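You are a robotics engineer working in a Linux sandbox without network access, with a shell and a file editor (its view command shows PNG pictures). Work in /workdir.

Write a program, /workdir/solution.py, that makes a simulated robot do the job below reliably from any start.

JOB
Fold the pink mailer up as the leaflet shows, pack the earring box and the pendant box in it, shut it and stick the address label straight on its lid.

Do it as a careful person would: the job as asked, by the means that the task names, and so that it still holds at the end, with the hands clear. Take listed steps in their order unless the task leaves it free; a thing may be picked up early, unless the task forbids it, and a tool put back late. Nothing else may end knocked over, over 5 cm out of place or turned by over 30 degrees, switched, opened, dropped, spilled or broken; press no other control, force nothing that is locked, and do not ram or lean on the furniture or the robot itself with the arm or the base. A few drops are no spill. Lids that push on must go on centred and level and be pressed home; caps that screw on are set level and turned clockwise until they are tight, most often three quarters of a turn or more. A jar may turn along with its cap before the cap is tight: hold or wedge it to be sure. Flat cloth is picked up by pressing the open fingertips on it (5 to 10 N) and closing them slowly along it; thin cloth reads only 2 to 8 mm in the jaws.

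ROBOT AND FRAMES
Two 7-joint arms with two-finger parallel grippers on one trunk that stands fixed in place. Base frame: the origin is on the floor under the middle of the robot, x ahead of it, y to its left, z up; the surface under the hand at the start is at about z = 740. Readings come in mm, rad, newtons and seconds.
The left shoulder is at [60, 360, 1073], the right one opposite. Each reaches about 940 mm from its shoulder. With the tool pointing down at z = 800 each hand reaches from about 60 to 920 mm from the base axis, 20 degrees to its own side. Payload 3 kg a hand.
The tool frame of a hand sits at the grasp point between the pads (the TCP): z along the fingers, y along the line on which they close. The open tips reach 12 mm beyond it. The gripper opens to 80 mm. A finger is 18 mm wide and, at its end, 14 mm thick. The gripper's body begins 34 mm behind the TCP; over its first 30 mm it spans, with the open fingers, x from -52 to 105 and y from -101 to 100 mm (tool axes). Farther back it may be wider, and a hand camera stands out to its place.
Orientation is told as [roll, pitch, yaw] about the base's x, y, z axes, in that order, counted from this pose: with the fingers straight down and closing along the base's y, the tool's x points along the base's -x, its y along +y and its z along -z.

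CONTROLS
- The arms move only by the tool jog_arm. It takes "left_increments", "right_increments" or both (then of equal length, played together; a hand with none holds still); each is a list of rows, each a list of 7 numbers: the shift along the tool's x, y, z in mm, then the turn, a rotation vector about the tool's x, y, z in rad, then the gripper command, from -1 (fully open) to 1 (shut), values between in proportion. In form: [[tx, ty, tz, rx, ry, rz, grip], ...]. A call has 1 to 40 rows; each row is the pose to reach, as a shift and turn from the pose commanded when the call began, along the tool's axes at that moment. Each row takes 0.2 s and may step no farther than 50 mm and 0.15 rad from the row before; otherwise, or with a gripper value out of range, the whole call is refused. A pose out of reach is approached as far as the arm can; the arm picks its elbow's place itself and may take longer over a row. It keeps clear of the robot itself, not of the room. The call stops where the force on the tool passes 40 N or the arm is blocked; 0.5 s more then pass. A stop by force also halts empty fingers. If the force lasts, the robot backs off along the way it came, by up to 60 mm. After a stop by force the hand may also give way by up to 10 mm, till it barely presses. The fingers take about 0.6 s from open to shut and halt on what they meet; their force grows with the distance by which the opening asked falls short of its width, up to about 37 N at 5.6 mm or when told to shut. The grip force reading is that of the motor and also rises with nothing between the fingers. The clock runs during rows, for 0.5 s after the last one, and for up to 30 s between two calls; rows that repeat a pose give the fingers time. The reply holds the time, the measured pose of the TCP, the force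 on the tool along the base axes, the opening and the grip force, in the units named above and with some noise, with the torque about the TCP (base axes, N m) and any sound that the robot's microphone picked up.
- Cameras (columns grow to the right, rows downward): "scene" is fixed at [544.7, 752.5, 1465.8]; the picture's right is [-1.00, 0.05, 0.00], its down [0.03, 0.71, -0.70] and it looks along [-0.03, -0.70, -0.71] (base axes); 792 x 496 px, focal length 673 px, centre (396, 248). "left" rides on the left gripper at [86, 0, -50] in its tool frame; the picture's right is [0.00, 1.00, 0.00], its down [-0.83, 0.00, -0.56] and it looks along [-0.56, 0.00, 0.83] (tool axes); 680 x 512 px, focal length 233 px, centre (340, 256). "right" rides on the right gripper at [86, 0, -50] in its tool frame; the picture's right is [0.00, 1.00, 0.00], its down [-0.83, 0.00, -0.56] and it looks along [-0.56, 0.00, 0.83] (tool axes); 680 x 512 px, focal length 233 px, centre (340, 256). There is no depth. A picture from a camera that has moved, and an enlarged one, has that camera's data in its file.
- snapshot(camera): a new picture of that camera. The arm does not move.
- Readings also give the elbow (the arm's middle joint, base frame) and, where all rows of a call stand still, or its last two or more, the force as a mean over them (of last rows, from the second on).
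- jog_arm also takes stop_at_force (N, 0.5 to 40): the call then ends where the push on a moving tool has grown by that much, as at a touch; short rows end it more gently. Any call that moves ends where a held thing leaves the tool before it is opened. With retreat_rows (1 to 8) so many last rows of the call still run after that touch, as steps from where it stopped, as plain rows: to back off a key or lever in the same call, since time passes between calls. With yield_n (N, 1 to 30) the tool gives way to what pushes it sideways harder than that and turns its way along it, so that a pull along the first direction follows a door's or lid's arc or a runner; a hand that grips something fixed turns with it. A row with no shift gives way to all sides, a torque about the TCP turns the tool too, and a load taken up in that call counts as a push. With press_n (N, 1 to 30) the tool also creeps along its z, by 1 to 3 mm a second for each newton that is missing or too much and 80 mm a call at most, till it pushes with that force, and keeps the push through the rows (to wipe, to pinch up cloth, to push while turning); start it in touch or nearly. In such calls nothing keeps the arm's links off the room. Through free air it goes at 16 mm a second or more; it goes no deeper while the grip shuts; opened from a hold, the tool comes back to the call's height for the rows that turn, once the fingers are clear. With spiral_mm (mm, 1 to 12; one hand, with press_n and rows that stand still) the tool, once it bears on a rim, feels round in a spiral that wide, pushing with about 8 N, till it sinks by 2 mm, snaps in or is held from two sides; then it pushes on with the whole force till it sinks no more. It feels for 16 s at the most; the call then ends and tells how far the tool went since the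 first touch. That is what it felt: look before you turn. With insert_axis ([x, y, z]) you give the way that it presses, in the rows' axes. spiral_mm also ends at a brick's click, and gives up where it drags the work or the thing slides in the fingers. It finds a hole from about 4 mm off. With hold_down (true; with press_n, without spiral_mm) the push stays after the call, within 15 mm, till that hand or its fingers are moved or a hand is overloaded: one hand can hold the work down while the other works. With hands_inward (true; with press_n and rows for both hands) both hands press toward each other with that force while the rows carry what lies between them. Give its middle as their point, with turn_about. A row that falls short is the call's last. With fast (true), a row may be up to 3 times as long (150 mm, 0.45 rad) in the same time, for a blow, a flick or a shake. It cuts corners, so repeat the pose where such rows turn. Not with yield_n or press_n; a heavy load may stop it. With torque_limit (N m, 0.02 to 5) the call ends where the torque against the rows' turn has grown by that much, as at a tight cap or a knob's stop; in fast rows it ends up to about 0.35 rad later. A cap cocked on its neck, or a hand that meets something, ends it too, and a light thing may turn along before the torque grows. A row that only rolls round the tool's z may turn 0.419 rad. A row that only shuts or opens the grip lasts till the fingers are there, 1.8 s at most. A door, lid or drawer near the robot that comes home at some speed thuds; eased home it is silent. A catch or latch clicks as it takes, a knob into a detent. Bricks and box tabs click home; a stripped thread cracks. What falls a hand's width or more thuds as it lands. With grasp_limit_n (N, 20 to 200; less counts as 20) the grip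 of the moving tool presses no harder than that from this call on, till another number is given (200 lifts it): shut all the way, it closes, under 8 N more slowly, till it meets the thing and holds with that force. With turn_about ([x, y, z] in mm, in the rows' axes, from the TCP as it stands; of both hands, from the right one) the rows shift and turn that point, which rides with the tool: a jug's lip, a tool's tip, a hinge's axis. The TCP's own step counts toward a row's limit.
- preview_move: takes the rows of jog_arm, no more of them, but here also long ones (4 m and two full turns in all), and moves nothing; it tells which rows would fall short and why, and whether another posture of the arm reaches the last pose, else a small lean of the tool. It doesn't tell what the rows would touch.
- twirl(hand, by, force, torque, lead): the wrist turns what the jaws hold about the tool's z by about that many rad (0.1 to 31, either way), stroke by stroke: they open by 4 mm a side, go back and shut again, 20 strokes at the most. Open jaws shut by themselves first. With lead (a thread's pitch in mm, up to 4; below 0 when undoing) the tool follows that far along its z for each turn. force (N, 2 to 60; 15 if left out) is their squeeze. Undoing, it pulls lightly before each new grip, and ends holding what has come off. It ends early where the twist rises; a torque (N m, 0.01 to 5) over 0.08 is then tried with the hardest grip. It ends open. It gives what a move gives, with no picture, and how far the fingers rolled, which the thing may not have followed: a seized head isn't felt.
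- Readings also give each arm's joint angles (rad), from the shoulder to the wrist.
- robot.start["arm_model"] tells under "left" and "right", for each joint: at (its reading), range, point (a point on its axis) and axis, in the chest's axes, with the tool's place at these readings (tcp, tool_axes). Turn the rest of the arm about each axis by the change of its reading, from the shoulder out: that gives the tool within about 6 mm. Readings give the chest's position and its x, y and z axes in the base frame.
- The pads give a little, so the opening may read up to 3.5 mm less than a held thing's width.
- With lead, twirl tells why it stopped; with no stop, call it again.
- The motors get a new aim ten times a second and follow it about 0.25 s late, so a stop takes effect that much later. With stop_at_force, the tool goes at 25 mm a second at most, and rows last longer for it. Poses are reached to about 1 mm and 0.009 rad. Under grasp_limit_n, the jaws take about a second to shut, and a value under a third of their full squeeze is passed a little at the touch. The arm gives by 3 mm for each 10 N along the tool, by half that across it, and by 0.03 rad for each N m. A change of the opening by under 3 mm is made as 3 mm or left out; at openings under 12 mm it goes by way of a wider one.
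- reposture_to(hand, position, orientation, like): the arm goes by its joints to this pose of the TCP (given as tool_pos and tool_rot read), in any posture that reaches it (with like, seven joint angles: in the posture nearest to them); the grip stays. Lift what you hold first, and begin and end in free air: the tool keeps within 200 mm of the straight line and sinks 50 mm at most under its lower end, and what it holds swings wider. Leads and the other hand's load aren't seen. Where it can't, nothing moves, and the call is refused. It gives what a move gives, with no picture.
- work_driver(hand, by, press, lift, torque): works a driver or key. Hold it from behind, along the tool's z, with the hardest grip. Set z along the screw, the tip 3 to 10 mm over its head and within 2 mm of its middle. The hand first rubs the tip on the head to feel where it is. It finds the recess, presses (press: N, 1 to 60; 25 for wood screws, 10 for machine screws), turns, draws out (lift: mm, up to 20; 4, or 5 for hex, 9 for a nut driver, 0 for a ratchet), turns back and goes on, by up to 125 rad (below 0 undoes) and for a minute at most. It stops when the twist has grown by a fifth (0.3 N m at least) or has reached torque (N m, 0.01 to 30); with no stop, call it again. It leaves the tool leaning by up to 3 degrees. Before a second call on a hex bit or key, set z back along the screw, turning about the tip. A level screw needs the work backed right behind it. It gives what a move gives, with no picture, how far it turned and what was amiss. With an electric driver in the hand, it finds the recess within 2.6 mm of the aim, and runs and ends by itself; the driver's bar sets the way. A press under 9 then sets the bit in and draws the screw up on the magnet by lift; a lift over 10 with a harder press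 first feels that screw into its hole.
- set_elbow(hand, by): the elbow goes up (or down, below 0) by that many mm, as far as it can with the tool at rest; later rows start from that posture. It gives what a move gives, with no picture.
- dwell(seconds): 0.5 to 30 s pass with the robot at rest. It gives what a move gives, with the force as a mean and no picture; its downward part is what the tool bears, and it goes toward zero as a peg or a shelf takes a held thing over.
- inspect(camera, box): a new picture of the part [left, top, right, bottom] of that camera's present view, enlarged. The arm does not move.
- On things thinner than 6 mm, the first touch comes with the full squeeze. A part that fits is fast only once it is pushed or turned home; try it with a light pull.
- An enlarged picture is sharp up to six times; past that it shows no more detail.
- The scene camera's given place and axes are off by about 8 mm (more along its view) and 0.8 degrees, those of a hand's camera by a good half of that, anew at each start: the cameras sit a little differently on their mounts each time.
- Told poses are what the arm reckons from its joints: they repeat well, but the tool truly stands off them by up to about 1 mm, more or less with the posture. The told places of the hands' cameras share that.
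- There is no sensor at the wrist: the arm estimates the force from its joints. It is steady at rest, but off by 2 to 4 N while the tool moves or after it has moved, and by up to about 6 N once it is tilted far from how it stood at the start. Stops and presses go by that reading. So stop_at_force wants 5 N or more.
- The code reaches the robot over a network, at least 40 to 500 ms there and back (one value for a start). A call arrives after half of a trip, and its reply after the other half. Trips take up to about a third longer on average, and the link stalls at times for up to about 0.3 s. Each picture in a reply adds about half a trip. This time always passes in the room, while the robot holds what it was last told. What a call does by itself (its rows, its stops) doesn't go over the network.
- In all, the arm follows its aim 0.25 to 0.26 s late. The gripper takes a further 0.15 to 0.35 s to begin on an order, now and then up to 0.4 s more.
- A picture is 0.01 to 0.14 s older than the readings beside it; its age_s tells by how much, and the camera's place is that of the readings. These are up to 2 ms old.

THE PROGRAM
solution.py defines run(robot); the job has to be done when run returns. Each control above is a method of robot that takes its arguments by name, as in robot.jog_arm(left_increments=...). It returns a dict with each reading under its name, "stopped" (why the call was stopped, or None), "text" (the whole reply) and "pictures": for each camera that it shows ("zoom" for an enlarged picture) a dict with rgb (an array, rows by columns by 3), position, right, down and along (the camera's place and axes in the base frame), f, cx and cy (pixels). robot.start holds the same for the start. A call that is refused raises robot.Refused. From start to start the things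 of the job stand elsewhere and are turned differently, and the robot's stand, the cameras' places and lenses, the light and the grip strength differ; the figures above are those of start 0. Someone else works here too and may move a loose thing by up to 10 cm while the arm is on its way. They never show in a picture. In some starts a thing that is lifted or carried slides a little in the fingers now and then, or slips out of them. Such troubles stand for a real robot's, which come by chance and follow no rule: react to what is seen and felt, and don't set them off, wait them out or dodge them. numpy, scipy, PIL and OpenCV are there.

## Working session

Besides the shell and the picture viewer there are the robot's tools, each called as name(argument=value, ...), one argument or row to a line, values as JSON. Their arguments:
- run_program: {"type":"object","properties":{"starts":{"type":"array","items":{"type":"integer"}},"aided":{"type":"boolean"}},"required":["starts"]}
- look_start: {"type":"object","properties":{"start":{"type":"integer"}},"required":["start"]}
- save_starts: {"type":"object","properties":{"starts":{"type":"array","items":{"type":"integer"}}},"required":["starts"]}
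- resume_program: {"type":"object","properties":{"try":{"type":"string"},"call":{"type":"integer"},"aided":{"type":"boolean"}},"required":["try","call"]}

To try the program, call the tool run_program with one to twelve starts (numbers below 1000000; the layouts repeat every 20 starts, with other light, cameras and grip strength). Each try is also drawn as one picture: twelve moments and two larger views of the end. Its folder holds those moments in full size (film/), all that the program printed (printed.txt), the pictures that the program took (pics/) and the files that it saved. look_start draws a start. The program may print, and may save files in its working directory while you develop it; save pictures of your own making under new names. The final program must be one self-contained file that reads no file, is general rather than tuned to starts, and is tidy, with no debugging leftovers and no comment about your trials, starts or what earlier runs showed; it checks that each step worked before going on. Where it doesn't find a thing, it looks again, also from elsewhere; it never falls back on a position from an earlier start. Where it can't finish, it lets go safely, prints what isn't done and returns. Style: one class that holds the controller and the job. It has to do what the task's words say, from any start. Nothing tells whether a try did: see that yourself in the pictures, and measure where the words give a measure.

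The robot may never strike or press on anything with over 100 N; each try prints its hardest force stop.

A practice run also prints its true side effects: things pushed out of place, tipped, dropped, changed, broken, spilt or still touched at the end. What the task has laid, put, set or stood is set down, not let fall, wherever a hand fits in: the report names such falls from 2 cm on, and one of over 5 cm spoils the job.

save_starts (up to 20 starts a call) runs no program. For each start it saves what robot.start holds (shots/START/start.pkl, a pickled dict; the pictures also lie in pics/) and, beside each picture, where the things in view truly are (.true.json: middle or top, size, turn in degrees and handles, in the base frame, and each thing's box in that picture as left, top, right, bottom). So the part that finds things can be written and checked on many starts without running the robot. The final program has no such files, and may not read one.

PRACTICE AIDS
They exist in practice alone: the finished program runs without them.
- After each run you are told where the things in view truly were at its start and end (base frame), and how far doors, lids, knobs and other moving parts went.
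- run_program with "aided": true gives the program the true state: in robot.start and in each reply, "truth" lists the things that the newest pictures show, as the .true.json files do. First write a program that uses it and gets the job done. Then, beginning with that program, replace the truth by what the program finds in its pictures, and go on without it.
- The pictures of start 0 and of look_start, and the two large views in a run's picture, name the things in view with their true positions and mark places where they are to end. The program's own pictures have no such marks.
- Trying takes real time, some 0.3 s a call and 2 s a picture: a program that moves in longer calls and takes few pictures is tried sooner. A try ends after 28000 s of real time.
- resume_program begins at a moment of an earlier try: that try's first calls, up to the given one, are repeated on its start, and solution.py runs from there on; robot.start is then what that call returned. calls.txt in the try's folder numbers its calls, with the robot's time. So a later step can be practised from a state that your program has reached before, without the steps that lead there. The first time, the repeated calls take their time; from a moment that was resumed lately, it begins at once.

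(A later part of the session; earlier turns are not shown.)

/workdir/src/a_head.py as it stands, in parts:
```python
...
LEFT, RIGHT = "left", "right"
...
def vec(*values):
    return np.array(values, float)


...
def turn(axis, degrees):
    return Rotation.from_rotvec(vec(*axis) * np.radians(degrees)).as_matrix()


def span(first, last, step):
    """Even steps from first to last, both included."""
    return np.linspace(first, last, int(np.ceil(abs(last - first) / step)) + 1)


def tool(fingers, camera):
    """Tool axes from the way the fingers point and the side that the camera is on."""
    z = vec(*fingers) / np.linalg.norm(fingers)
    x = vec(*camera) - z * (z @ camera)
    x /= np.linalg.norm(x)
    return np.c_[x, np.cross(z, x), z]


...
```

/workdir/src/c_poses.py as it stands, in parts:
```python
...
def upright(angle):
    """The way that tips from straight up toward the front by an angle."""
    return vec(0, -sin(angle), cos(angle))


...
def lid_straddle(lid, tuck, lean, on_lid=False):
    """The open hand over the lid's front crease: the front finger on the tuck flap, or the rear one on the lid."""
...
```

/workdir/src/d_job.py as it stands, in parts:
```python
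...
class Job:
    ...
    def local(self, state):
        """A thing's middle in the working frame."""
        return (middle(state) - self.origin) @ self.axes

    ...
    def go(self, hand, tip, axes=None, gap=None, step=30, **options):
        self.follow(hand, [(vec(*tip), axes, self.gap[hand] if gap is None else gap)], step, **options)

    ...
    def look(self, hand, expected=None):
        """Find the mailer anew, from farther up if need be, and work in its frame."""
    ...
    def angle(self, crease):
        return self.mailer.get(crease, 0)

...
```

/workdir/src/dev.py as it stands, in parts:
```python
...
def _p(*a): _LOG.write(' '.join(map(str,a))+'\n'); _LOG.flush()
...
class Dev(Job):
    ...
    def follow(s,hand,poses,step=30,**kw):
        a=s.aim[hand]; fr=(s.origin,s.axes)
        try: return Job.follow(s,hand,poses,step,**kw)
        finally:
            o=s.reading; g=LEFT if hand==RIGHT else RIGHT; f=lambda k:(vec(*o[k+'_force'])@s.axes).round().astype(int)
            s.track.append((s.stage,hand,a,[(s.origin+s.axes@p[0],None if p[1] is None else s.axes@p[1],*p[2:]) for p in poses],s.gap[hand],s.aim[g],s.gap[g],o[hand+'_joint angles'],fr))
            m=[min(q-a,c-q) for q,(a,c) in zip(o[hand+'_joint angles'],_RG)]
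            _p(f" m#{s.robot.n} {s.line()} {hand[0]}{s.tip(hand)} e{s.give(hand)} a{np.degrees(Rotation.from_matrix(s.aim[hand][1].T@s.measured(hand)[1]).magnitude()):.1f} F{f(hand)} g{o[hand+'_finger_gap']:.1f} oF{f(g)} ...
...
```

```bash
cd /workdir && sed -n '/=== 13/,/=== 14/p' runs/096_start2010/log.txt | cut -c1-200 | sed -e 's/  */ /g' | head -70; for f in runs/096*/log.txt; do echo -n "$(dirname $f | cut -c6-): "; for s in lock_left_wall lock_right_wall; do echo -n "$s $(grep -E '^ m#' $f | grep -E "squeeze_wall:[0-9]+,$s" | grep -cE '\[-?72\. +-[58]\. +22\.\]')  "; done; grep -h "STOP.*force" $f | sed 's/.*limit at \([0-9]*\) N.*|/\1/' | tr '\n' ' '; echo; done
```

```text
=== 13 pack the pendant box #302 t=627
 m#303 close_in:905,pick:1198,pack:1252 l[ 0. 0. 200.] e[ 0.2 -0.5 0.2] a0.3 F[-1 -1 -2] g80.0 oF[ 0 -1 2] q4:0.54 
 F#305 close_in:906,pick:1198,pack:1252 pendant box [614.3 329.9 -77.1 23. 0. ] err [1.3 0.9 0.9]
 m#306 close_in:913,pick:1198,pack:1252 l[ 0. -6. 110.] e[-0.3 -0.9 -1.1] a0.4 F[ 0 -1 0] g68.0 oF[ 0 -3 1] q4:0.82 
 F#308 close_in:914,pick:1198,pack:1252 pendant box [612.9 329.4 -77.5 24.5 0. ] err [-0.1 0.4 0.5]
 m#309 close_in:913,pick:1198,pack:1252 l[ 0. -6. 55.] e[ 0.4 -1.5 -0.2] a0.3 F[0 0 0] g68.0 oF[ 0 -2 1] q4:0.83 
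 F#311 close_in:914,pick:1198,pack:1252 pendant box [613.9 329.5 -77.3 22.2 0. ] err [0.9 0.5 0.7]
 m#312 pick:1202,pack:1252 l[ 0. -6. 39.] e[ 0.6 -1.4 -0.7] a0.3 F[ 1 -2 -1] g68.0 oF[ 0 -2 2] q4:0.84 
 m#313 pick:1203,pack:1252 l[ 0. -6. 18.] e[ 0. -1.2 -0.5] a0.3 F[1 1 1] g68.0 oF[ 0 -2 2] q4:0.85 
 m#314 pick:1204,pack:1252 l[ 0. -6. 18.] e[-0. -1.3 -0.5] a0.5 F[1 2 0] g42.4 oF[ 0 -2 2] q4:0.85 
 m#315 pick:1207,pack:1252 l[ 0. -6. 30.] e[-0.5 -1.5 -1. ] a0.5 F[ 3 0 -1] g42.4 oF[ 0 -2 2] q4:0.84 
 STOP 316 jog_arm stopped in row 3 (left hand): the held thing left the tool; the commanded pose is now the measured one | follow:1471,go:765,pick:1208,pack:1252
 m#317 pick:1208,pack:1252 l[ 0. -6. 88.] e[-0.4 -0.5 -0.1] a0.2 F[ 0 1 -2] g4.4 oF[ 0 -2 2] q4:0.81 
PRINT Could not pack the pendant box: the pendant box is not between the fingers
RECOVER 317
 m#321 let_go:660,recover:642,recover:1457 l[-0.4 -6.5 87.9] e[-0.1 0.2 -0.3] a0.2 F[1 2 0] g26.0 oF[ 0 -2 2] q4:0.81 
 m#322 let_go:662,recover:642,recover:1457 l[ -0.3 -6.5 102.9] e[ 0.2 0.3 -0.1] a0.2 F[0 0 0] g26.0 oF[ 0 -2 2] q4:0.81 
 m#323 let_go:663,recover:642,recover:1457 l[ -0.2 -6.6 152.9] e[-0. 0.4 -0.2] a0.2 F[ 2 -1 -2] g26.0 oF[ 0 -2 2] q4:0.82 
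 m#324 let_go:660,recover:642,recover:1457 r[ 432.3 -371.5 199.9] e[ 0.1 -0.1 -0. ] a0.1 F[ 0 -2 2] g32.2 oF[ 2 0 -1] q4:0.20 
 m#325 let_go:662,recover:642,recover:1457 r[ 432.3 -371.5 214.9] e[-0. -0.4 -0.5] a0.0 F[-2 -1 1] g32.2 oF[ 2 0 -2] q4:0.22 
 m#326 let_go:663,recover:642,recover:1457 r[ 432.2 -371.3 264.9] e[ 0.7 -0.6 -0.3] a0.1 F[ 0 -2 -1] g32.2 oF[ 1 0 -2] q4:0.28 
 m#327 let_go:666,recover:642,recover:1457 l[ -0.2 -6.6 160.9] e[0.1 0.5 0.3] a0.2 F[-1 1 0] g26.0 oF[ 0 -1 0] q4:0.82 
 m#328 let_go:666,recover:642,recover:1457 l[ -0.2 -6.6 240. ] e[-0.2 0.5 0. ] a0.2 F[1 1 0] g26.0 oF[-1 -1 0] q4:0.87 
 m#329 park:792,let_go:668,recover:642,recover:1457 l[ -29.9 -130.6 260. ] e[ 0. 1.1 -0.5] a0.3 F[2 1 0] g80.0 oF[ 0 -1 -1] q4:0.48 
 m#330 let_go:666,recover:642,recover:1457 r[ 432.2 -371.3 272.9] e[ 0.4 -0.1 0. ] a0.1 F[ 0 -1 0] g32.2 oF[1 0 0] q4:0.30 
 m#331 let_go:666,recover:642,recover:1457 r[ 432.2 -371.3 284.9] e[ 0.8 -0.4 0. ] a0.1 F[ 0 -1 -1] g32.2 oF[1 0 0] q4:0.32 
 m#332 park:792,let_go:668,recover:642,recover:1457 r[ 614.1 -275.3 260. ] e[-0.8 -0.5 1. ] a0.3 F[-1 -2 0] g80.0 oF[ 2 -1 -1] q4:0.48 
 L#337 recover:647,recover:1457 r sh0.93 (519.1,31.8,-89.4)±0.2 err[0.1 0.8 0.6] tilt0 rwt=94±2/89
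 L#337 recover:647,recover:1457 r sh0.93 (519.0,31.8,-89.4)±0.2 err[0. 0.8 0.6] tilt0 rwt=94±2/89
 m#338 pack:1248 l[-190. -60. 130.] e[0.5 0.2 0.8] a0.3 F[-1 1 0] g80.0 oF[ 0 -2 0] q4:0.38 
 m#339 pack:1249 l[ 5. -50. 130.] e[0.7 0.1 0.8] a0.3 F[-1 0 -1] g80.0 oF[-2 0 0] q4:0.75 
 m#340 seen_inside:1237,pack:1250 l[ 25. -10. 110.] e[0.1 1.1 0.9] a0.4 F[ 0 -1 0] g80.0 oF[-1 -1 0] q4:0.91 
 F#342 seen_inside:1238,pack:1250 pendant box None err None
 m#343 seen_inside:1239,pack:1250 l[-190. -60. 130.] e[-0.3 0.6 0.5] a0.4 F[ 1 -2 0] g80.0 oF[ 1 -1 0] q4:0.38 
 m#344 close_in:905,pick:1198,pack:1252 l[ 0. 0. 200.] e[-0.8 1. 0.8] a0.4 F[ 0 -2 1] g80.0 oF[ 1 -1 0] q4:0.55 
 F#346 close_in:906,pick:1198,pack:1252 pendant box [615.2 329.9 -76.5 23. 0. ] err [1.2 0.9 0.5]
 m#347 close_in:913,pick:1198,pack:1252 l[ 0. -6. 110.] e[ 0.7 0.8 -0.6] a0.1 F[ 0 0 -2] g68.0 oF[ 0 -2 1] q4:0.83 
 F#349 close_in:914,pick:1198,pack:1252 pendant box [614. 329.5 -76.8 23.3 0. ] err [0. 0.5 0.2]
 m#350 close_in:913,pick:1198,pack:1252 l[-0. -6. 55.] e[0. 0.2 0.3] a0.1 F[ 0 -3 1] g68.0 oF[ 0 -1 0] q4:0.83 
 F#352 close_in:914,pick:1198,pack:1252 pendant box [614.7 329.4 -76.6 22. 0. ] err [0.7 0.4 0.4]
 m#353 pick:1202,pack:1252 l[-0. -6. 39.] e[ 0.2 -0.2 0.1] a0.1 F[-1 -1 -1] g68.0 oF[1 0 1] q4:0.84 
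 m#354 pick:1203,pack:1252 l[-0. -6. 18.] e[ 0.4 0.8 -0.2] a0.1 F[ 1 -1 1] g68.0 oF[1 0 0] q4:0.86 
 m#355 pick:1204,pack:1252 l[-0. -6. 18.] e[0.6 0.6 0. ] a0.1 F[ 1 -1 1] g42.2 oF[1 0 0] q4:0.86 
 m#356 pick:1207,pack:1252 l[-0. -6. 30.] e[ 0.7 0.2 -0.4] a0.1 F[ 0 -2 -2] g42.2 oF[ 1 -1 0] q4:0.85 
 m#357 pick:1208,pack:1252 l[-0. -6. 88.] e[ 0.6 0.2 -0.1] a0.2 F[0 2 0] g42.2 oF[ 0 0 -1] q4:0.82 
 m#358 put_in:1221,pack:1253 l[-190. -60. 88.] e[0.3 0.8 0.9] a0.4 F[ 0 -1 0] g42.2 oF[-1 -2 1] q4:0.39 
 L#360 put_in:1223,pack:1253 l sh0.94 (520.4,30.6,-89.5)±0.2 err[ 1.4 -0.4 0.5] tilt0
 m#362 settle:762,put_in:1221,pack:1253 l[ 25. -30. 88.] e[ 0.2 0.6 -0.3] a0.5 F[-2 -1 -1] g42.2 oF[ 0 -2 0] q4:0.86 
 m#362 put_in:1221,pack:1253 l[ 25. -30. 88.] e[ 0.2 0.6 -0.3] a0.5 F[-2 -1 -1] g42.2 oF[ 0 -2 0] q4:0.86 
 L#364 put_in:1223,pack:1253 l sh0.82 (519.7,32.8,-89.5)±0.3 err[0.7 1.8 0.5] tilt0 liw=88±2/92 rwt=99±2/89 riw=97±2/91
 F#366 put_in:1224,pack:1253 pendant box [496.3 4.6 -90. 92.5 -0.5] err [ 0.3 -0.4 0. ]
 m#367 put_in:1228,pack:1253 l[25. -3.7 84. ] e[ 0.3 0.5 -1.2] a0.5 F[ 0 0 -1] g42.2 oF[ 0 -2 0] q4:0.93 
 m#368 put_in:1229,pack:1253 l[25. -3.7 35. ] e[ 0.2 0.2 -0.4] a0.4 F[-1 -2 1] g42.2 oF[-1 -2 0] q4:0.95 
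 m#369 put_in:1230,pack:1253 l[25. -3.7 22. ] e[ 0.6 0.1 -1. ] a0.4 F[ 0 -1 0] g42.2 oF[ 0 -2 0] q4:0.96 
 m#370 put_in:1231,pack:1253 l[25. -3.7 22. ] e[ 0.5 0.1 -1. ] a0.4 F[ 0 -1 1] g47.2 oF[ 0 -2 0] q4:0.96 
 m#371 put_in:1233,pack:1253 l[25. -3.7 80. ] e[-0.4 0.7 -0.1] a0.4 F[ 0 1 -1] g47.2 oF[ 0 -2 0] q4:0.93 
 m#372 seen_inside:1237,pack:1254 l[ 25. -10. 110.] e[ 0.2 0.5 -0.4] a0.4 F[ 0 -1 -1] g80.0 oF[-1 -1 0] q4:0.91 
 F#374 seen_inside:1238,pack:1254 pendant box [521.1 7. -89.9 15. 0. ] err [0.1 0. 0.1]
 m#375 seen_inside:1239,pack:1254 l[-190. -60. 130.] e[-0.5 0.2 -1.3] a0.5 F[2 0 0] g80.0 oF[ 0 -1 -1] q4:0.38 
=== 14 pack the earring box #375 t=726
096_start2010: lock_left_wall 1  lock_right_wall 1  
096_start2011: lock_left_wall 1  lock_right_wall 1  
096_start2012: lock_left_wall 1  lock_right_wall 1  40 follow:1471,grip:771,squeeze_wall:1086,lock_left_wall:1132 
096_start2013: lock_left_wall 1  lock_right_wall 1  
096_start2014: lock_left_wall 1  lock_right_wall 2  40 follow:1471,go:765,squeeze_wall:1083,lock_right_wall:1183 
096_start2015: lock_left_wall 1  lock_right_wall 1  
096_start2016: lock_left_wall 1  lock_right_wall 1  
096_start2017: lock_left_wall 1  lock_right_wall 2  43 follow:1471,grip:771,squeeze_wall:1090,lock_right_wall:1183 40 follow:1471,go:765,press:782,squeeze_wall:1091 
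096_start2018: lock_left_wall 1  lock_right_wall 1  
096_start2019: lock_left_wall 1  lock_right_wall 1  
```

```bash
cd /workdir && grep -h "fold_tuck_and_wing:1287" runs/096*/log.txt | cut -c1-150; grep -h "L#.*check_flaps.*fold_tuck" runs/096*/log.txt | cut -c1-170; grep -h "swing_lid:1320" runs/096*/log.txt | cut -c1-150; ls runs/096_start2011/film
```

```text
 m#418 fold_tuck_and_wing:1287 r[ 35.   14.1 157.8] e[-0.3  3.5  7.7] a0.9 F[ 0  4 14] g0.0 oF[ 5 -5 -1] q4:0.92 
 m#376 fold_tuck_and_wing:1287 r[ 35.   14.1 157.8] e[ 0.1  4.  10. ] a0.9 F[ 4  6 15] g0.0 oF[ 1 -3 -1] q4:0.92 
 m#444 fold_tuck_and_wing:1287 r[ 35.   14.1 157.8] e[-0.9  3.2  7.7] a0.9 F[-2  5 14] g0.0 oF[-1 -8 -1] q4:0.92 
 m#372 fold_tuck_and_wing:1287 r[ 35.   14.1 157.8] e[-1.1  3.4  7.6] a1.0 F[ 0  9 10] g0.0 oF[ 0 -4  0] q4:0.92 
 m#428 fold_tuck_and_wing:1287 r[ 35.   14.1 157.8] e[-0.6  2.9  6.9] a0.9 F[ 0  4 11] g0.0 oF[ 3 -9  0] q4:0.91 
 m#371 fold_tuck_and_wing:1287 r[ 35.   14.1 157.8] e[-0.3  3.6  9.2] a1.0 F[ 1  5 15] g0.0 oF[ 3 -6 -1] q4:0.91 
 m#363 fold_tuck_and_wing:1287 r[ 35.   14.1 157.8] e[-0.9  3.7  8.3] a0.9 F[ 0  6 12] g0.0 oF[ 0 -7  1] q4:0.92 
 m#384 fold_tuck_and_wing:1287 r[ 35.   14.1 157.8] e[-0.8  3.1  8.9] a0.8 F[ 1  8 16] g0.0 oF[ 2 -6  2] q4:0.92 
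 m#373 fold_tuck_and_wing:1287 r[ 35.   14.1 157.8] e[-0.7  3.6  8. ] a0.8 F[-4  7 13] g0.0 oF[ 3 -6  3] q4:0.91 
 m#371 fold_tuck_and_wing:1287 r[ 35.   14.1 157.8] e[-0.9  3.5  7.5] a0.8 F[ 1  7 12] g0.0 oF[ 3 -4  4] q4:0.92 
 L#434 check_flaps:1273,fold_tuck_and_wing:1295 r sh0.85 (519.4,35.5,-90.6)±0.3 err[-0.6  0.5 -0.6] tilt0 tf*=56±1/57 rlw*=92±1/92 rwt=98±3/89
 L#392 check_flaps:1273,fold_tuck_and_wing:1295 r sh0.93 (522.2,34.4,-90.2)±0.3 err[ 1.2  0.4 -0.2] tilt0 tf*=53±0/54 rlw*=90±1/91 rwt=95±2/90
 L#460 check_flaps:1273,fold_tuck_and_wing:1295 r sh0.89 (522.1,31.1,-89.9)±0.4 err[0.1 0.1 0.1] tilt0 l=4±1/0 tf*=55±1/58 rlw*=91±1/90
 L#388 check_flaps:1273,fold_tuck_and_wing:1295 r sh0.92 (521.6,32.4,-90.5)±0.3 err[ 0.6 -0.6 -0.5] tilt0 tf*=56±1/57 lwt=91±3/88 rlw*=92±1/92
 L#444 check_flaps:1273,fold_tuck_and_wing:1295 r sh0.89 (517.2,33.1,-91.4)±0.3 err[ 0.2  0.1 -0.4] tilt0 tf*=58±1/59 lwt=91±3/87 rlw*=92±1/92 rwt=92±3/88
 L#387 check_flaps:1273,fold_tuck_and_wing:1295 r sh0.92 (519.5,34.2,-90.8)±0.3 err[1.5 0.2 0.2] tilt0 tf*=55±1/56 lwt=90±3/87 rlw*=91±1/90 rwt=97±3/90
 L#379 check_flaps:1273,fold_tuck_and_wing:1295 r sh0.89 (519.2,34.7,-90.5)±0.3 err[ 0.2  1.7 -0.5] tilt0 l=3±1/0 tf*=56±1/58 lwt=94±2/87 rlw*=90±1/91 rwt=97±3/88
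 L#400 check_flaps:1273,fold_tuck_and_wing:1295 r sh0.91 (521.1,33.1,-90.9)±0.3 err[0.1 0.1 0.1] tilt0 l=4±1/0 tf*=53±1/55 lwt=93±3/88 rlw*=90±1/90 rwt=92±3/88
 L#389 check_flaps:1273,fold_tuck_and_wing:1295 r sh0.91 (518.9,34.1,-91.5)±0.3 err[ 0.9  0.1 -0.5] tilt0 l=4±1/0 tf*=55±1/58 rlw*=91±1/92 rwt=91±3/88
 L#387 check_flaps:1273,fold_tuck_and_wing:1295 r sh0.87 (520.8,30.8,-89.9)±0.3 err[0.8 0.8 0.1] tilt0 l=5±1/0 tf*=56±0/58 rlw*=90±1/91
 m#463 swing_lid:1320,shut_lid:1334 r[  0.  -24.3  78.9] e[-0.3 -0.3  0.3] a0.3 F[-1 -1  2] g44.4 oF[1 0 0] q4:0.87 
 m#421 swing_lid:1320,shut_lid:1334 r[ -0.  -24.3  78.9] e[-0.5  0.2  0.2] a0.3 F[1 0 0] g43.8 oF[ 2  0 -2] q4:0.87 
 m#480 swing_lid:1320,shut_lid:1334 r[ -0.  -24.3  78.9] e[-0.3 -0.1  0.4] a0.4 F[ 1  0 -1] g44.0 oF[ 0  1 -2] q4:0.94 
 m#538 swing_lid:1320,shut_lid:1334 r[  0.  -24.3  78.9] e[0.6 1.8 0.6] a0.5 F[ 1  1 -1] g44.0 oF[ 0  0 -1] q6:0.97 
 m#599 swing_lid:1320,shut_lid:1334 r[  0.  -24.3  78.9] e[-0.1  0.2 -0.2] a0.3 F[ 2  2 -2] g44.0 oF[-1  0 -4] q6:0.92 
 m#489 swing_lid:1320,shut_lid:1334 r[  0.  -24.3  78.9] e[-0.1  0.1  0.4] a0.3 F[-1  3  2] g44.5 oF[ 0  0 -1] q4:0.86 
 m#417 swing_lid:1320,shut_lid:1334 r[  0.  -24.3  78.9] e[-0.1  0.8  0.2] a0.4 F[0 2 1] g44.4 oF[0 0 0] q4:0.87 
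 m#473 swing_lid:1320,shut_lid:1334 r[  0.  -24.3  78.9] e[-0.4 -0.5  0.5] a0.3 F[-1  0  2] g44.8 oF[ 1 -1  0] q4:0.86 
 m#416 swing_lid:1320,shut_lid:1334 r[ -0.  -24.3  78.9] e[0.  0.3 0.7] a0.3 F[ 2 -1  3] g44.9 oF[-1 -2 -1] q4:0.87 
 m#408 swing_lid:1320,shut_lid:1334 r[ -0.  -24.3  78.9] e[-0.3 -0.1  0.9] a0.4 F[0 0 2] g44.5 oF[-2  2  0] q4:0.87 
 m#429 swing_lid:1320,shut_lid:1334 r[  0.  -24.3  78.9] e[-0.3  0.2  0.6] a0.1 F[2 1 0] g44.3 oF[2 0 1] q4:0.86 
 m#419 swing_lid:1320,shut_lid:1334 r[ -0.  -24.3  78.9] e[-0.2  0.4  1.6] a0.4 F[-1  0  2] g44.4 oF[ 0 -1  2] q4:0.87 
 m#416 swing_lid:1320,shut_lid:1334 r[ -0.  -24.3  78.9] e[-0.6  0.3  0.2] a0.3 F[-2  3  3] g44.4 oF[1 1 2] q4:0.86 
00_0s.png
01_47s.png
02_86s.png
03_151s.png
04_248s.png
05_343s.png
06_535s.png
07_696s.png
08_837s.png
09_946s.png
10_1034s.png
11_1134s.png
```

View /workdir/runs/096_start2011/film.png

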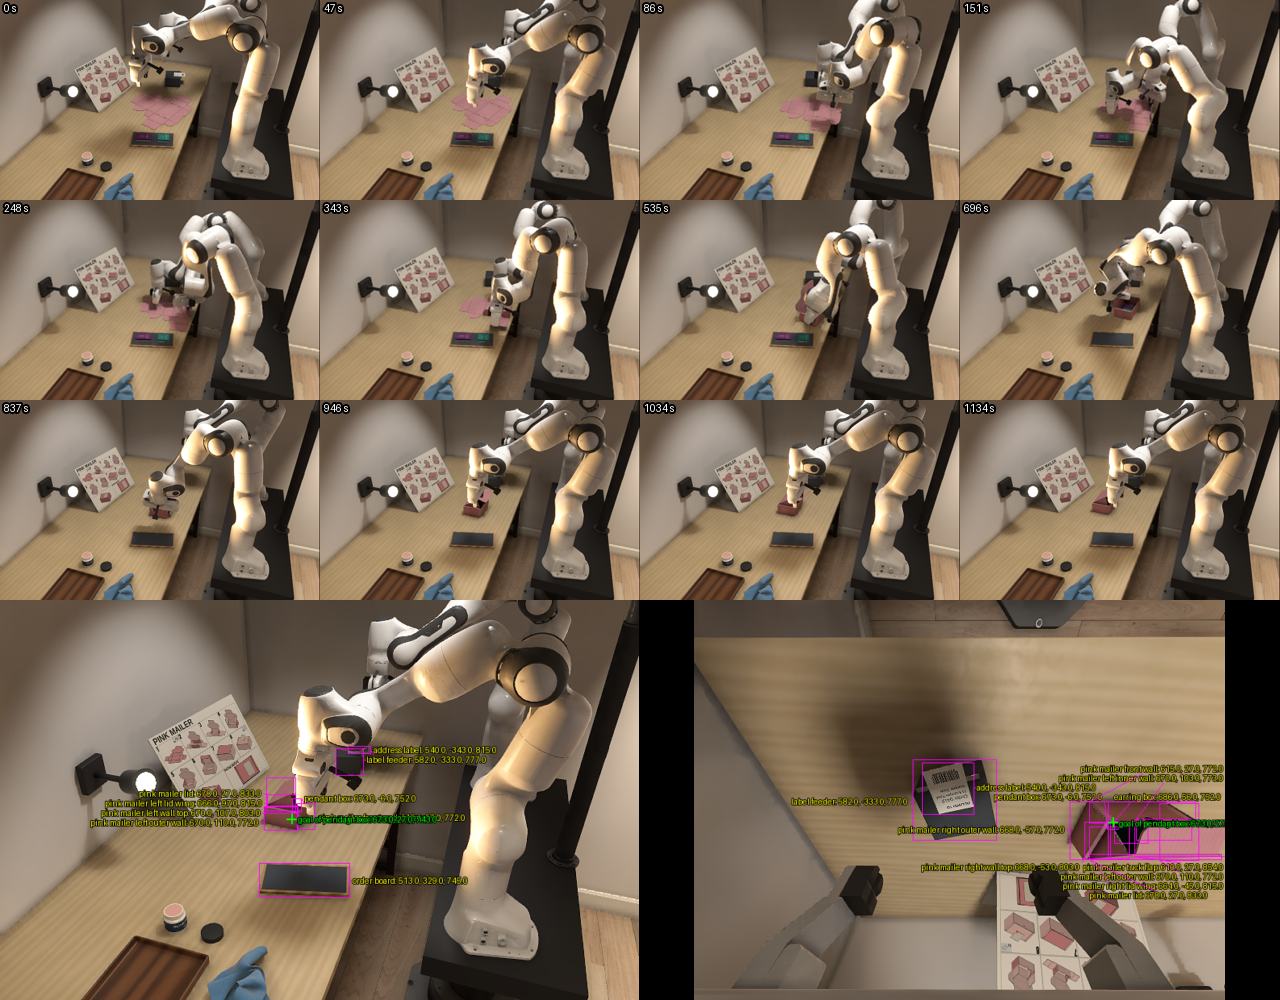

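```bash
cd /workdir && cat >> src/dev.py <<'E'

def pl(s,tag='',cam=LEFT):
    s.robot.snapshot(camera=cam); T=s.robot.fresh; t=T.get('pink mailer'); g=lambda k:('%.0f'%T['pink mailer '+k]['now'] if 'pink mailer '+k in T else '?')
    _p('PROBE',tag,'bw/lid/tuck',g('back wall'),g('lid'),g('tuck flap'),'wings',g('left lid wing'),g('right lid wing'),t and ('tilt',t['tilt'],'off',s.local(dict(zip('xyz',t['centre']))).round(1).tolist(),float(round(t['yaw']-s.mailer['yaw'],1))),'F',(vec(*s.reading['right_force'])@s.axes).round(),'ff',s.reading['right_finger_force'])
E
cat > /tmp/x.py <<'E'
def exp(self):
    self.go(LEFT, (-230, -10, 200), turn(Y, -20) @ tool(-Z, -X), gap=80)
    self.go(RIGHT, (0, 0, 260), tool(-Z, X))
    self.look(LEFT, {"tuck flap": 58})
    lid, tuck = max(0, self.angle("lid")), self.angle("tuck flap")
    lean, tucked = min(lid, 35), min(lid + 6, 56)
    tip, axes, gap = lid_straddle(lid, tuck - 15, lean)
    self.follow(RIGHT, [(tip + 40 * upright(lean), axes, gap), (tip, axes)], step=20); pl(self,'start')
    keys=[(np.interp(a, [60, 80], [lid, tucked]), a, lean) for a in span(tuck - 12, 90, 3.3)]+[(tucked, *key) for key in np.linspace((90, lean), (115, tucked - 33), 10)[1:]]+[(a, 115, a - 33) for a in span(tucked + 2, 68, 2)]
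    for k in range(0,len(keys),5):
        self.follow(RIGHT,[lid_straddle(*key) for key in keys[k:k+5]]); pl(self,np.round(keys[k:k+5][-1]))
E
./mk2 x 96_2011 17
```

```text
resume 096_start2011 call 414
```

resume_program(
  try="096_start2011",
  call=414,
  aided=true,
)

```text
start 2011: the program ran to its end; ended at 818 s after 30 calls; force stops 0; side effects: order box lid is still touched; order box flap is still touched; picture: runs/097_start2011/film.png
truly, at the start (base frame, mm): pink mailer middle [511.0, 27.0, 741.0], turned -109.0 degrees; earring box middle [455.0, 313.0, 760.0], turned -75.0 degrees; pink mailer inside top [514.0, 26.0, 743.0], turned -109.0 degrees; pendant box middle [561.0, 342.0, 760.0], turned -75.0 degrees; address label middle [540.0, -343.0, 815.0], turned -75.0 degrees; pink mailer right back ear middle [556.0, -98.0, 741.0], turned to 0.0 degrees (shut 90.0, open 0.0); pink mailer right lid wing middle [639.0, -117.0, 741.0], turned to 0.0 degrees (shut 90.0, open 0.0); pink mailer right outer wall middle [474.0, -81.0, 741.0], turned to -0.0 degrees (shut 90.0, open 0.0); pink mailer right wall top middle [463.0, -113.0, 741.0], turned to 0.0 degrees (shut 90.0, open 0.0); pink mailer back wall middle [591.0, 0.0, 741.0], turned to -0.0 degrees (shut 90.0, open 0.0); pink mailer lid middle [669.0, -27.0, 741.0], turned to -0.0 degrees (shut 90.0, open 0.0); pink mailer right inner wall middle [452.0, -144.0, 741.0], turned to 0.0 degrees (shut 90.0, open 0.0); label feeder middle [582.0, -333.0, 777.0], turned -75.0 degrees; pink mailer tuck flap middle [744.0, -53.0, 741.0], turned to -0.0 degrees (shut 90.0, open 0.0); order board middle [513.0, 329.0, 745.0], turned -75.0 degrees; pink mailer left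 inner wall middle [569.0, 199.0, 741.0], turned to 0.0 degrees (shut 90.0, open 0.0)
truly, at the end (base frame, mm): pink mailer middle [555.0, 33.0, 741.0], turned -91.0 degrees; pendant box middle [564.0, 7.0, 752.0], turned -90.0 degrees; address label middle [540.0, -343.0, 815.0], turned -75.0 degrees; pink mailer tuck flap middle [488.0, 33.0, 814.0], turned to 58.4 degrees (shut 90.0, open 0.0); pink mailer front wall middle [501.0, 33.0, 772.0], turned to 89.5 degrees (shut 90.0, open 0.0); pink mailer lid middle [558.0, 33.0, 817.0], turned to 72.7 degrees (shut 90.0, open 0.0); pink mailer left lid wing middle [552.0, 103.0, 796.0], turned to 94.1 degrees (shut 90.0, open 0.0); pink mailer right lid wing middle [550.0, -39.0, 796.0], turned to 90.5 degrees (shut 90.0, open 0.0); pink mailer right front ear middle [524.0, -47.0, 771.0], turned to 89.5 degrees (shut 90.0, open 0.0); pink mailer left wall top middle [556.0, 113.0, 803.0], turned to 87.8 degrees (shut 90.0, open 0.0); pink mailer right wall top middle [554.0, -48.0, 803.0], turned to 89.6 degrees (shut 90.0, open 0.0); pink mailer right inner wall middle [554.0, -44.0, 773.0], turned to 89.7 degrees (shut 90.0, open 0.0); pink mailer left outer wall middle [556.0, 116.0, 772.0], turned to 89.5 degrees (shut 90.0, open 0.0); pink mailer right outer wall middle [554.0, -51.0, 772.0], turned to 89.5 degrees (shut 90.0, open 0.0); pink mailer back wall middle [609.0, 32.0, 772.0], turned to 91.0 degrees (shut 90.0, open 0.0); order board middle [513.0, 329.0, 745.0], turned -75.0 degrees
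truly, parts that move: pink mailer right back ear turns from 90 (shut) to 0 (open) degrees: 0 at the start, 0 to 145.7 on the way, 89.5 at the end; pink mailer right lid wing turns from 90 (shut) to 0 (open) degrees: 0 at the start, 0 to 154.8 on the way, 90.5 at the end; pink mailer right outer wall turns from 90 (shut) to 0 (open) degrees: -0 at the start, -0 to 90.4 on the way, 89.5 at the end; pink mailer right wall top turns from 90 (shut) to 0 (open) degrees: 0 at the start, -0.1 to 99.3 on the way, 89.6 at the end; pink mailer back wall turns from 90 (shut) to 0 (open) degrees: -0 at the start, -0 to 91 on the way, 91 at the end; pink mailer lid turns from 90 (shut) to 0 (open) degrees: -0 at the start, -1.4 to 72.7 on the way, 72.7 at the end; pink mailer right inner wall turns from 90 (shut) to 0 (open) degrees: 0 at the start, 0 to 99.3 on the way, 89.7 at the end; pink mailer tuck flap turns from 90 (shut) to 0 (open) degrees: -0 at the start, -0 to 93 on the way, 58.4 at the end
```

```bash
cd /workdir && d=$(ls -d runs/* | tail -1); echo $d; cut -c1-170 $d/log.txt | sed -e 's/  */ /g'; ls $d/pics/*.png | xargs -n1 basename | tr '\n' ' '
```

```text
runs/097_start2011
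 m#415 exp:1524 l[-230. -10. 200.] e[1.4 0.5 0.2] a0.2 F[ 1 1 -1] g79.7 oF[ 1 0 -2] q4:0.53 
 m#416 exp:1525 r[ 0. 0. 260.] e[0.2 0.4 0.1] a0.4 F[ 0 1 -2] g79.8 oF[ 0 1 -2] q4:1.12 
 L#418 exp:1526 l sh0.86 (519.7,33.5,-90.7)±0.4 err[-1.3 -0.5 -0.7] tilt0 l=4±1/-1 tf*=45±12/51 rwt=96±3/90
 m#419 exp:1530 r[ -0. 55.9 212.6] e[-0.5 -0.8 0.4] a0.2 F[ 0 0 -1] g43.8 oF[ 0 1 -1] q4:1.21 
PROBE start bw/lid/tuck 90 -1 51 wings 94 91 ('tilt', 0, 'off', [-0.6, 1.2, 1.0], 0.7) F [ 0. -0. -1.] ff 0.0
 m#421 exp:1533 r[ 0. 45.5 203.8] e[ 0.2 -0.1 0. ] a0.2 F[ 0 0 -2] g43.8 oF[ 0 1 -2] q4:1.17 
PROBE [ 4. 46. 4.] bw/lid/tuck 90 -1 54 wings 94 91 ('tilt', 0, 'off', [0.4, 1.3, 1.0], 0.7) F [ 0. 0. -2.] ff 0.0
 m#423 exp:1533 r[ -0. 36.8 192. ] e[-0.1 -0.2 -0. ] a0.3 F[ 0 1 -1] g43.8 oF[ 0 1 -2] q4:1.13 
PROBE [ 5. 61. 4.] bw/lid/tuck 90 1 67 wings 94 90 ('tilt', 0, 'off', [0.4, 2.3, 1.0], 0.7) F [ 0. 1. -1.] ff 0.3
 m#425 exp:1533 r[ -0. 23.4 173.6] e[-0.1 -0.3 0.5] a0.3 F[0 1 1] g43.8 oF[ 0 1 -2] q4:1.08 
PROBE [ 9. 77. 4.] bw/lid/tuck 90 6 80 wings 94 90 ('tilt', 0, 'off', [0.4, 2.3, 1.0], 0.7) F [-0. 1. 1.] ff 0.4
 m#427 exp:1533 r[ -0. 22.5 160.1] e[0.1 0.4 7. ] a0.9 F[ 4 -1 14] g43.7 oF[ 0 1 -2] q4:1.10 
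PROBE [10. 93. 1.] bw/lid/tuck 90 6 87 wings 94 90 ('tilt', 0, 'off', [0.4, 2.3, 2.0], 0.7) F [ 4. -1. 14.] ff 0.0
 m#429 exp:1533 r[ 0. 24.5 146.1] e[-0.7 0.2 2.3] a0.4 F[ 1 -1 3] g43.5 oF[ 0 0 -3] q2:1.06 
PROBE [ 10. 107. -14.] bw/lid/tuck ? 65 54 wings 94 90 ('tilt', 37, 'off', [-0.7, 14.2, 33.0], 0.7) F [ 1. -1. 3.] ff 0.1
 m#431 exp:1533 r[ -0. 20.7 136.1] e[ 0.2 -0.1 -0.4] a0.3 F[ 1 0 -1] g43.8 oF[ 0 2 -4] q2:1.00 
PROBE [ 14. 115. -19.] bw/lid/tuck 90 40 54 wings 94 90 ('tilt', 0, 'off', [1.1, 30.3, 1.0], 0.7) F [ 1. 0. -1.] ff 0.3
 m#433 exp:1533 r[ -0. 8.6 129.1] e[ 0.3 -0.4 0.6] a0.1 F[ 1 1 -1] g43.8 oF[ 0 1 -2] q2:1.10 
PROBE [ 24. 115. -9.] bw/lid/tuck 90 46 54 wings 94 90 ('tilt', 0, 'off', [1.1, 31.3, 1.0], 0.7) F [ 1. 1. -1.] ff 0.2
 m#435 exp:1533 r[ 0. -2.1 120.2] e[-0. 0.1 0.2] a0.2 F[ 0 0 -1] g43.8 oF[ 0 1 -3] q4:1.03 
PROBE [ 34. 115. 1.] bw/lid/tuck ? 52 55 wings 94 90 ('tilt', 0, 'off', [1.1, 32.3, 1.0], 0.7) F [ 0. 0. -1.] ff 0.1
 m#437 exp:1533 r[ -0. -11.1 109.5] e[-0. -0.3 0.6] a0.3 F[ 1 1 -1] g43.8 oF[ 0 1 -3] q4:0.92 
PROBE [ 44. 115. 11.] bw/lid/tuck ? 58 56 wings 94 90 ('tilt', 0, 'off', [0.1, 33.3, 1.0], 0.7) F [ 1. 1. -1.] ff 0.1
 m#439 exp:1533 r[ 0. -18.2 97.5] e[0.1 0.1 0.2] a0.1 F[ 1 0 -1] g43.8 oF[ 0 1 -3] q4:0.87 
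PROBE [ 54. 115. 21.] bw/lid/tuck ? 64 58 wings 94 90 ('tilt', 0, 'off', [1.0, 34.3, 1.0], 0.7) F [ 1. 0. -1.] ff 0.0
 m#441 exp:1533 r[ -0. -23.1 84.4] e[ 0.2 0. -0.2] a0.3 F[1 1 0] g43.8 oF[ 0 1 -3] q4:0.87 
PROBE [ 64. 115. 31.] bw/lid/tuck ? 70 58 wings 94 90 ('tilt', 0, 'off', [1.0, 35.3, 1.0], 0.7) F [1. 1. 0.] ff 0.6
 m#443 exp:1533 r[ -0. -24.3 78.9] e[-0.1 -0.1 0.6] a0.2 F[1 1 0] g43.8 oF[ 0 1 -3] q4:0.87 
PROBE [ 68. 115. 35.] bw/lid/tuck ? 73 58 wings 94 90 ('tilt', 0, 'off', [0.0, 35.3, 1.0], -0.3) F [ 1. 1. -0.] ff 0.1
mounts {'left': array([-2.9, -4. , 2. , -0. , -0.3, 0. ]), 'right': array([ 3.4, -2.5, 2.1, 0.1, -0.3, 0.1])} t=817
466_right.png 470_left.png 472_left.png 474_left.png 476_left.png 478_left.png 480_left.png 482_left.png 484_left.png 486_left.png 488_left.png 490_left.png 493_left.png 495_left.png 497_left.png 
```

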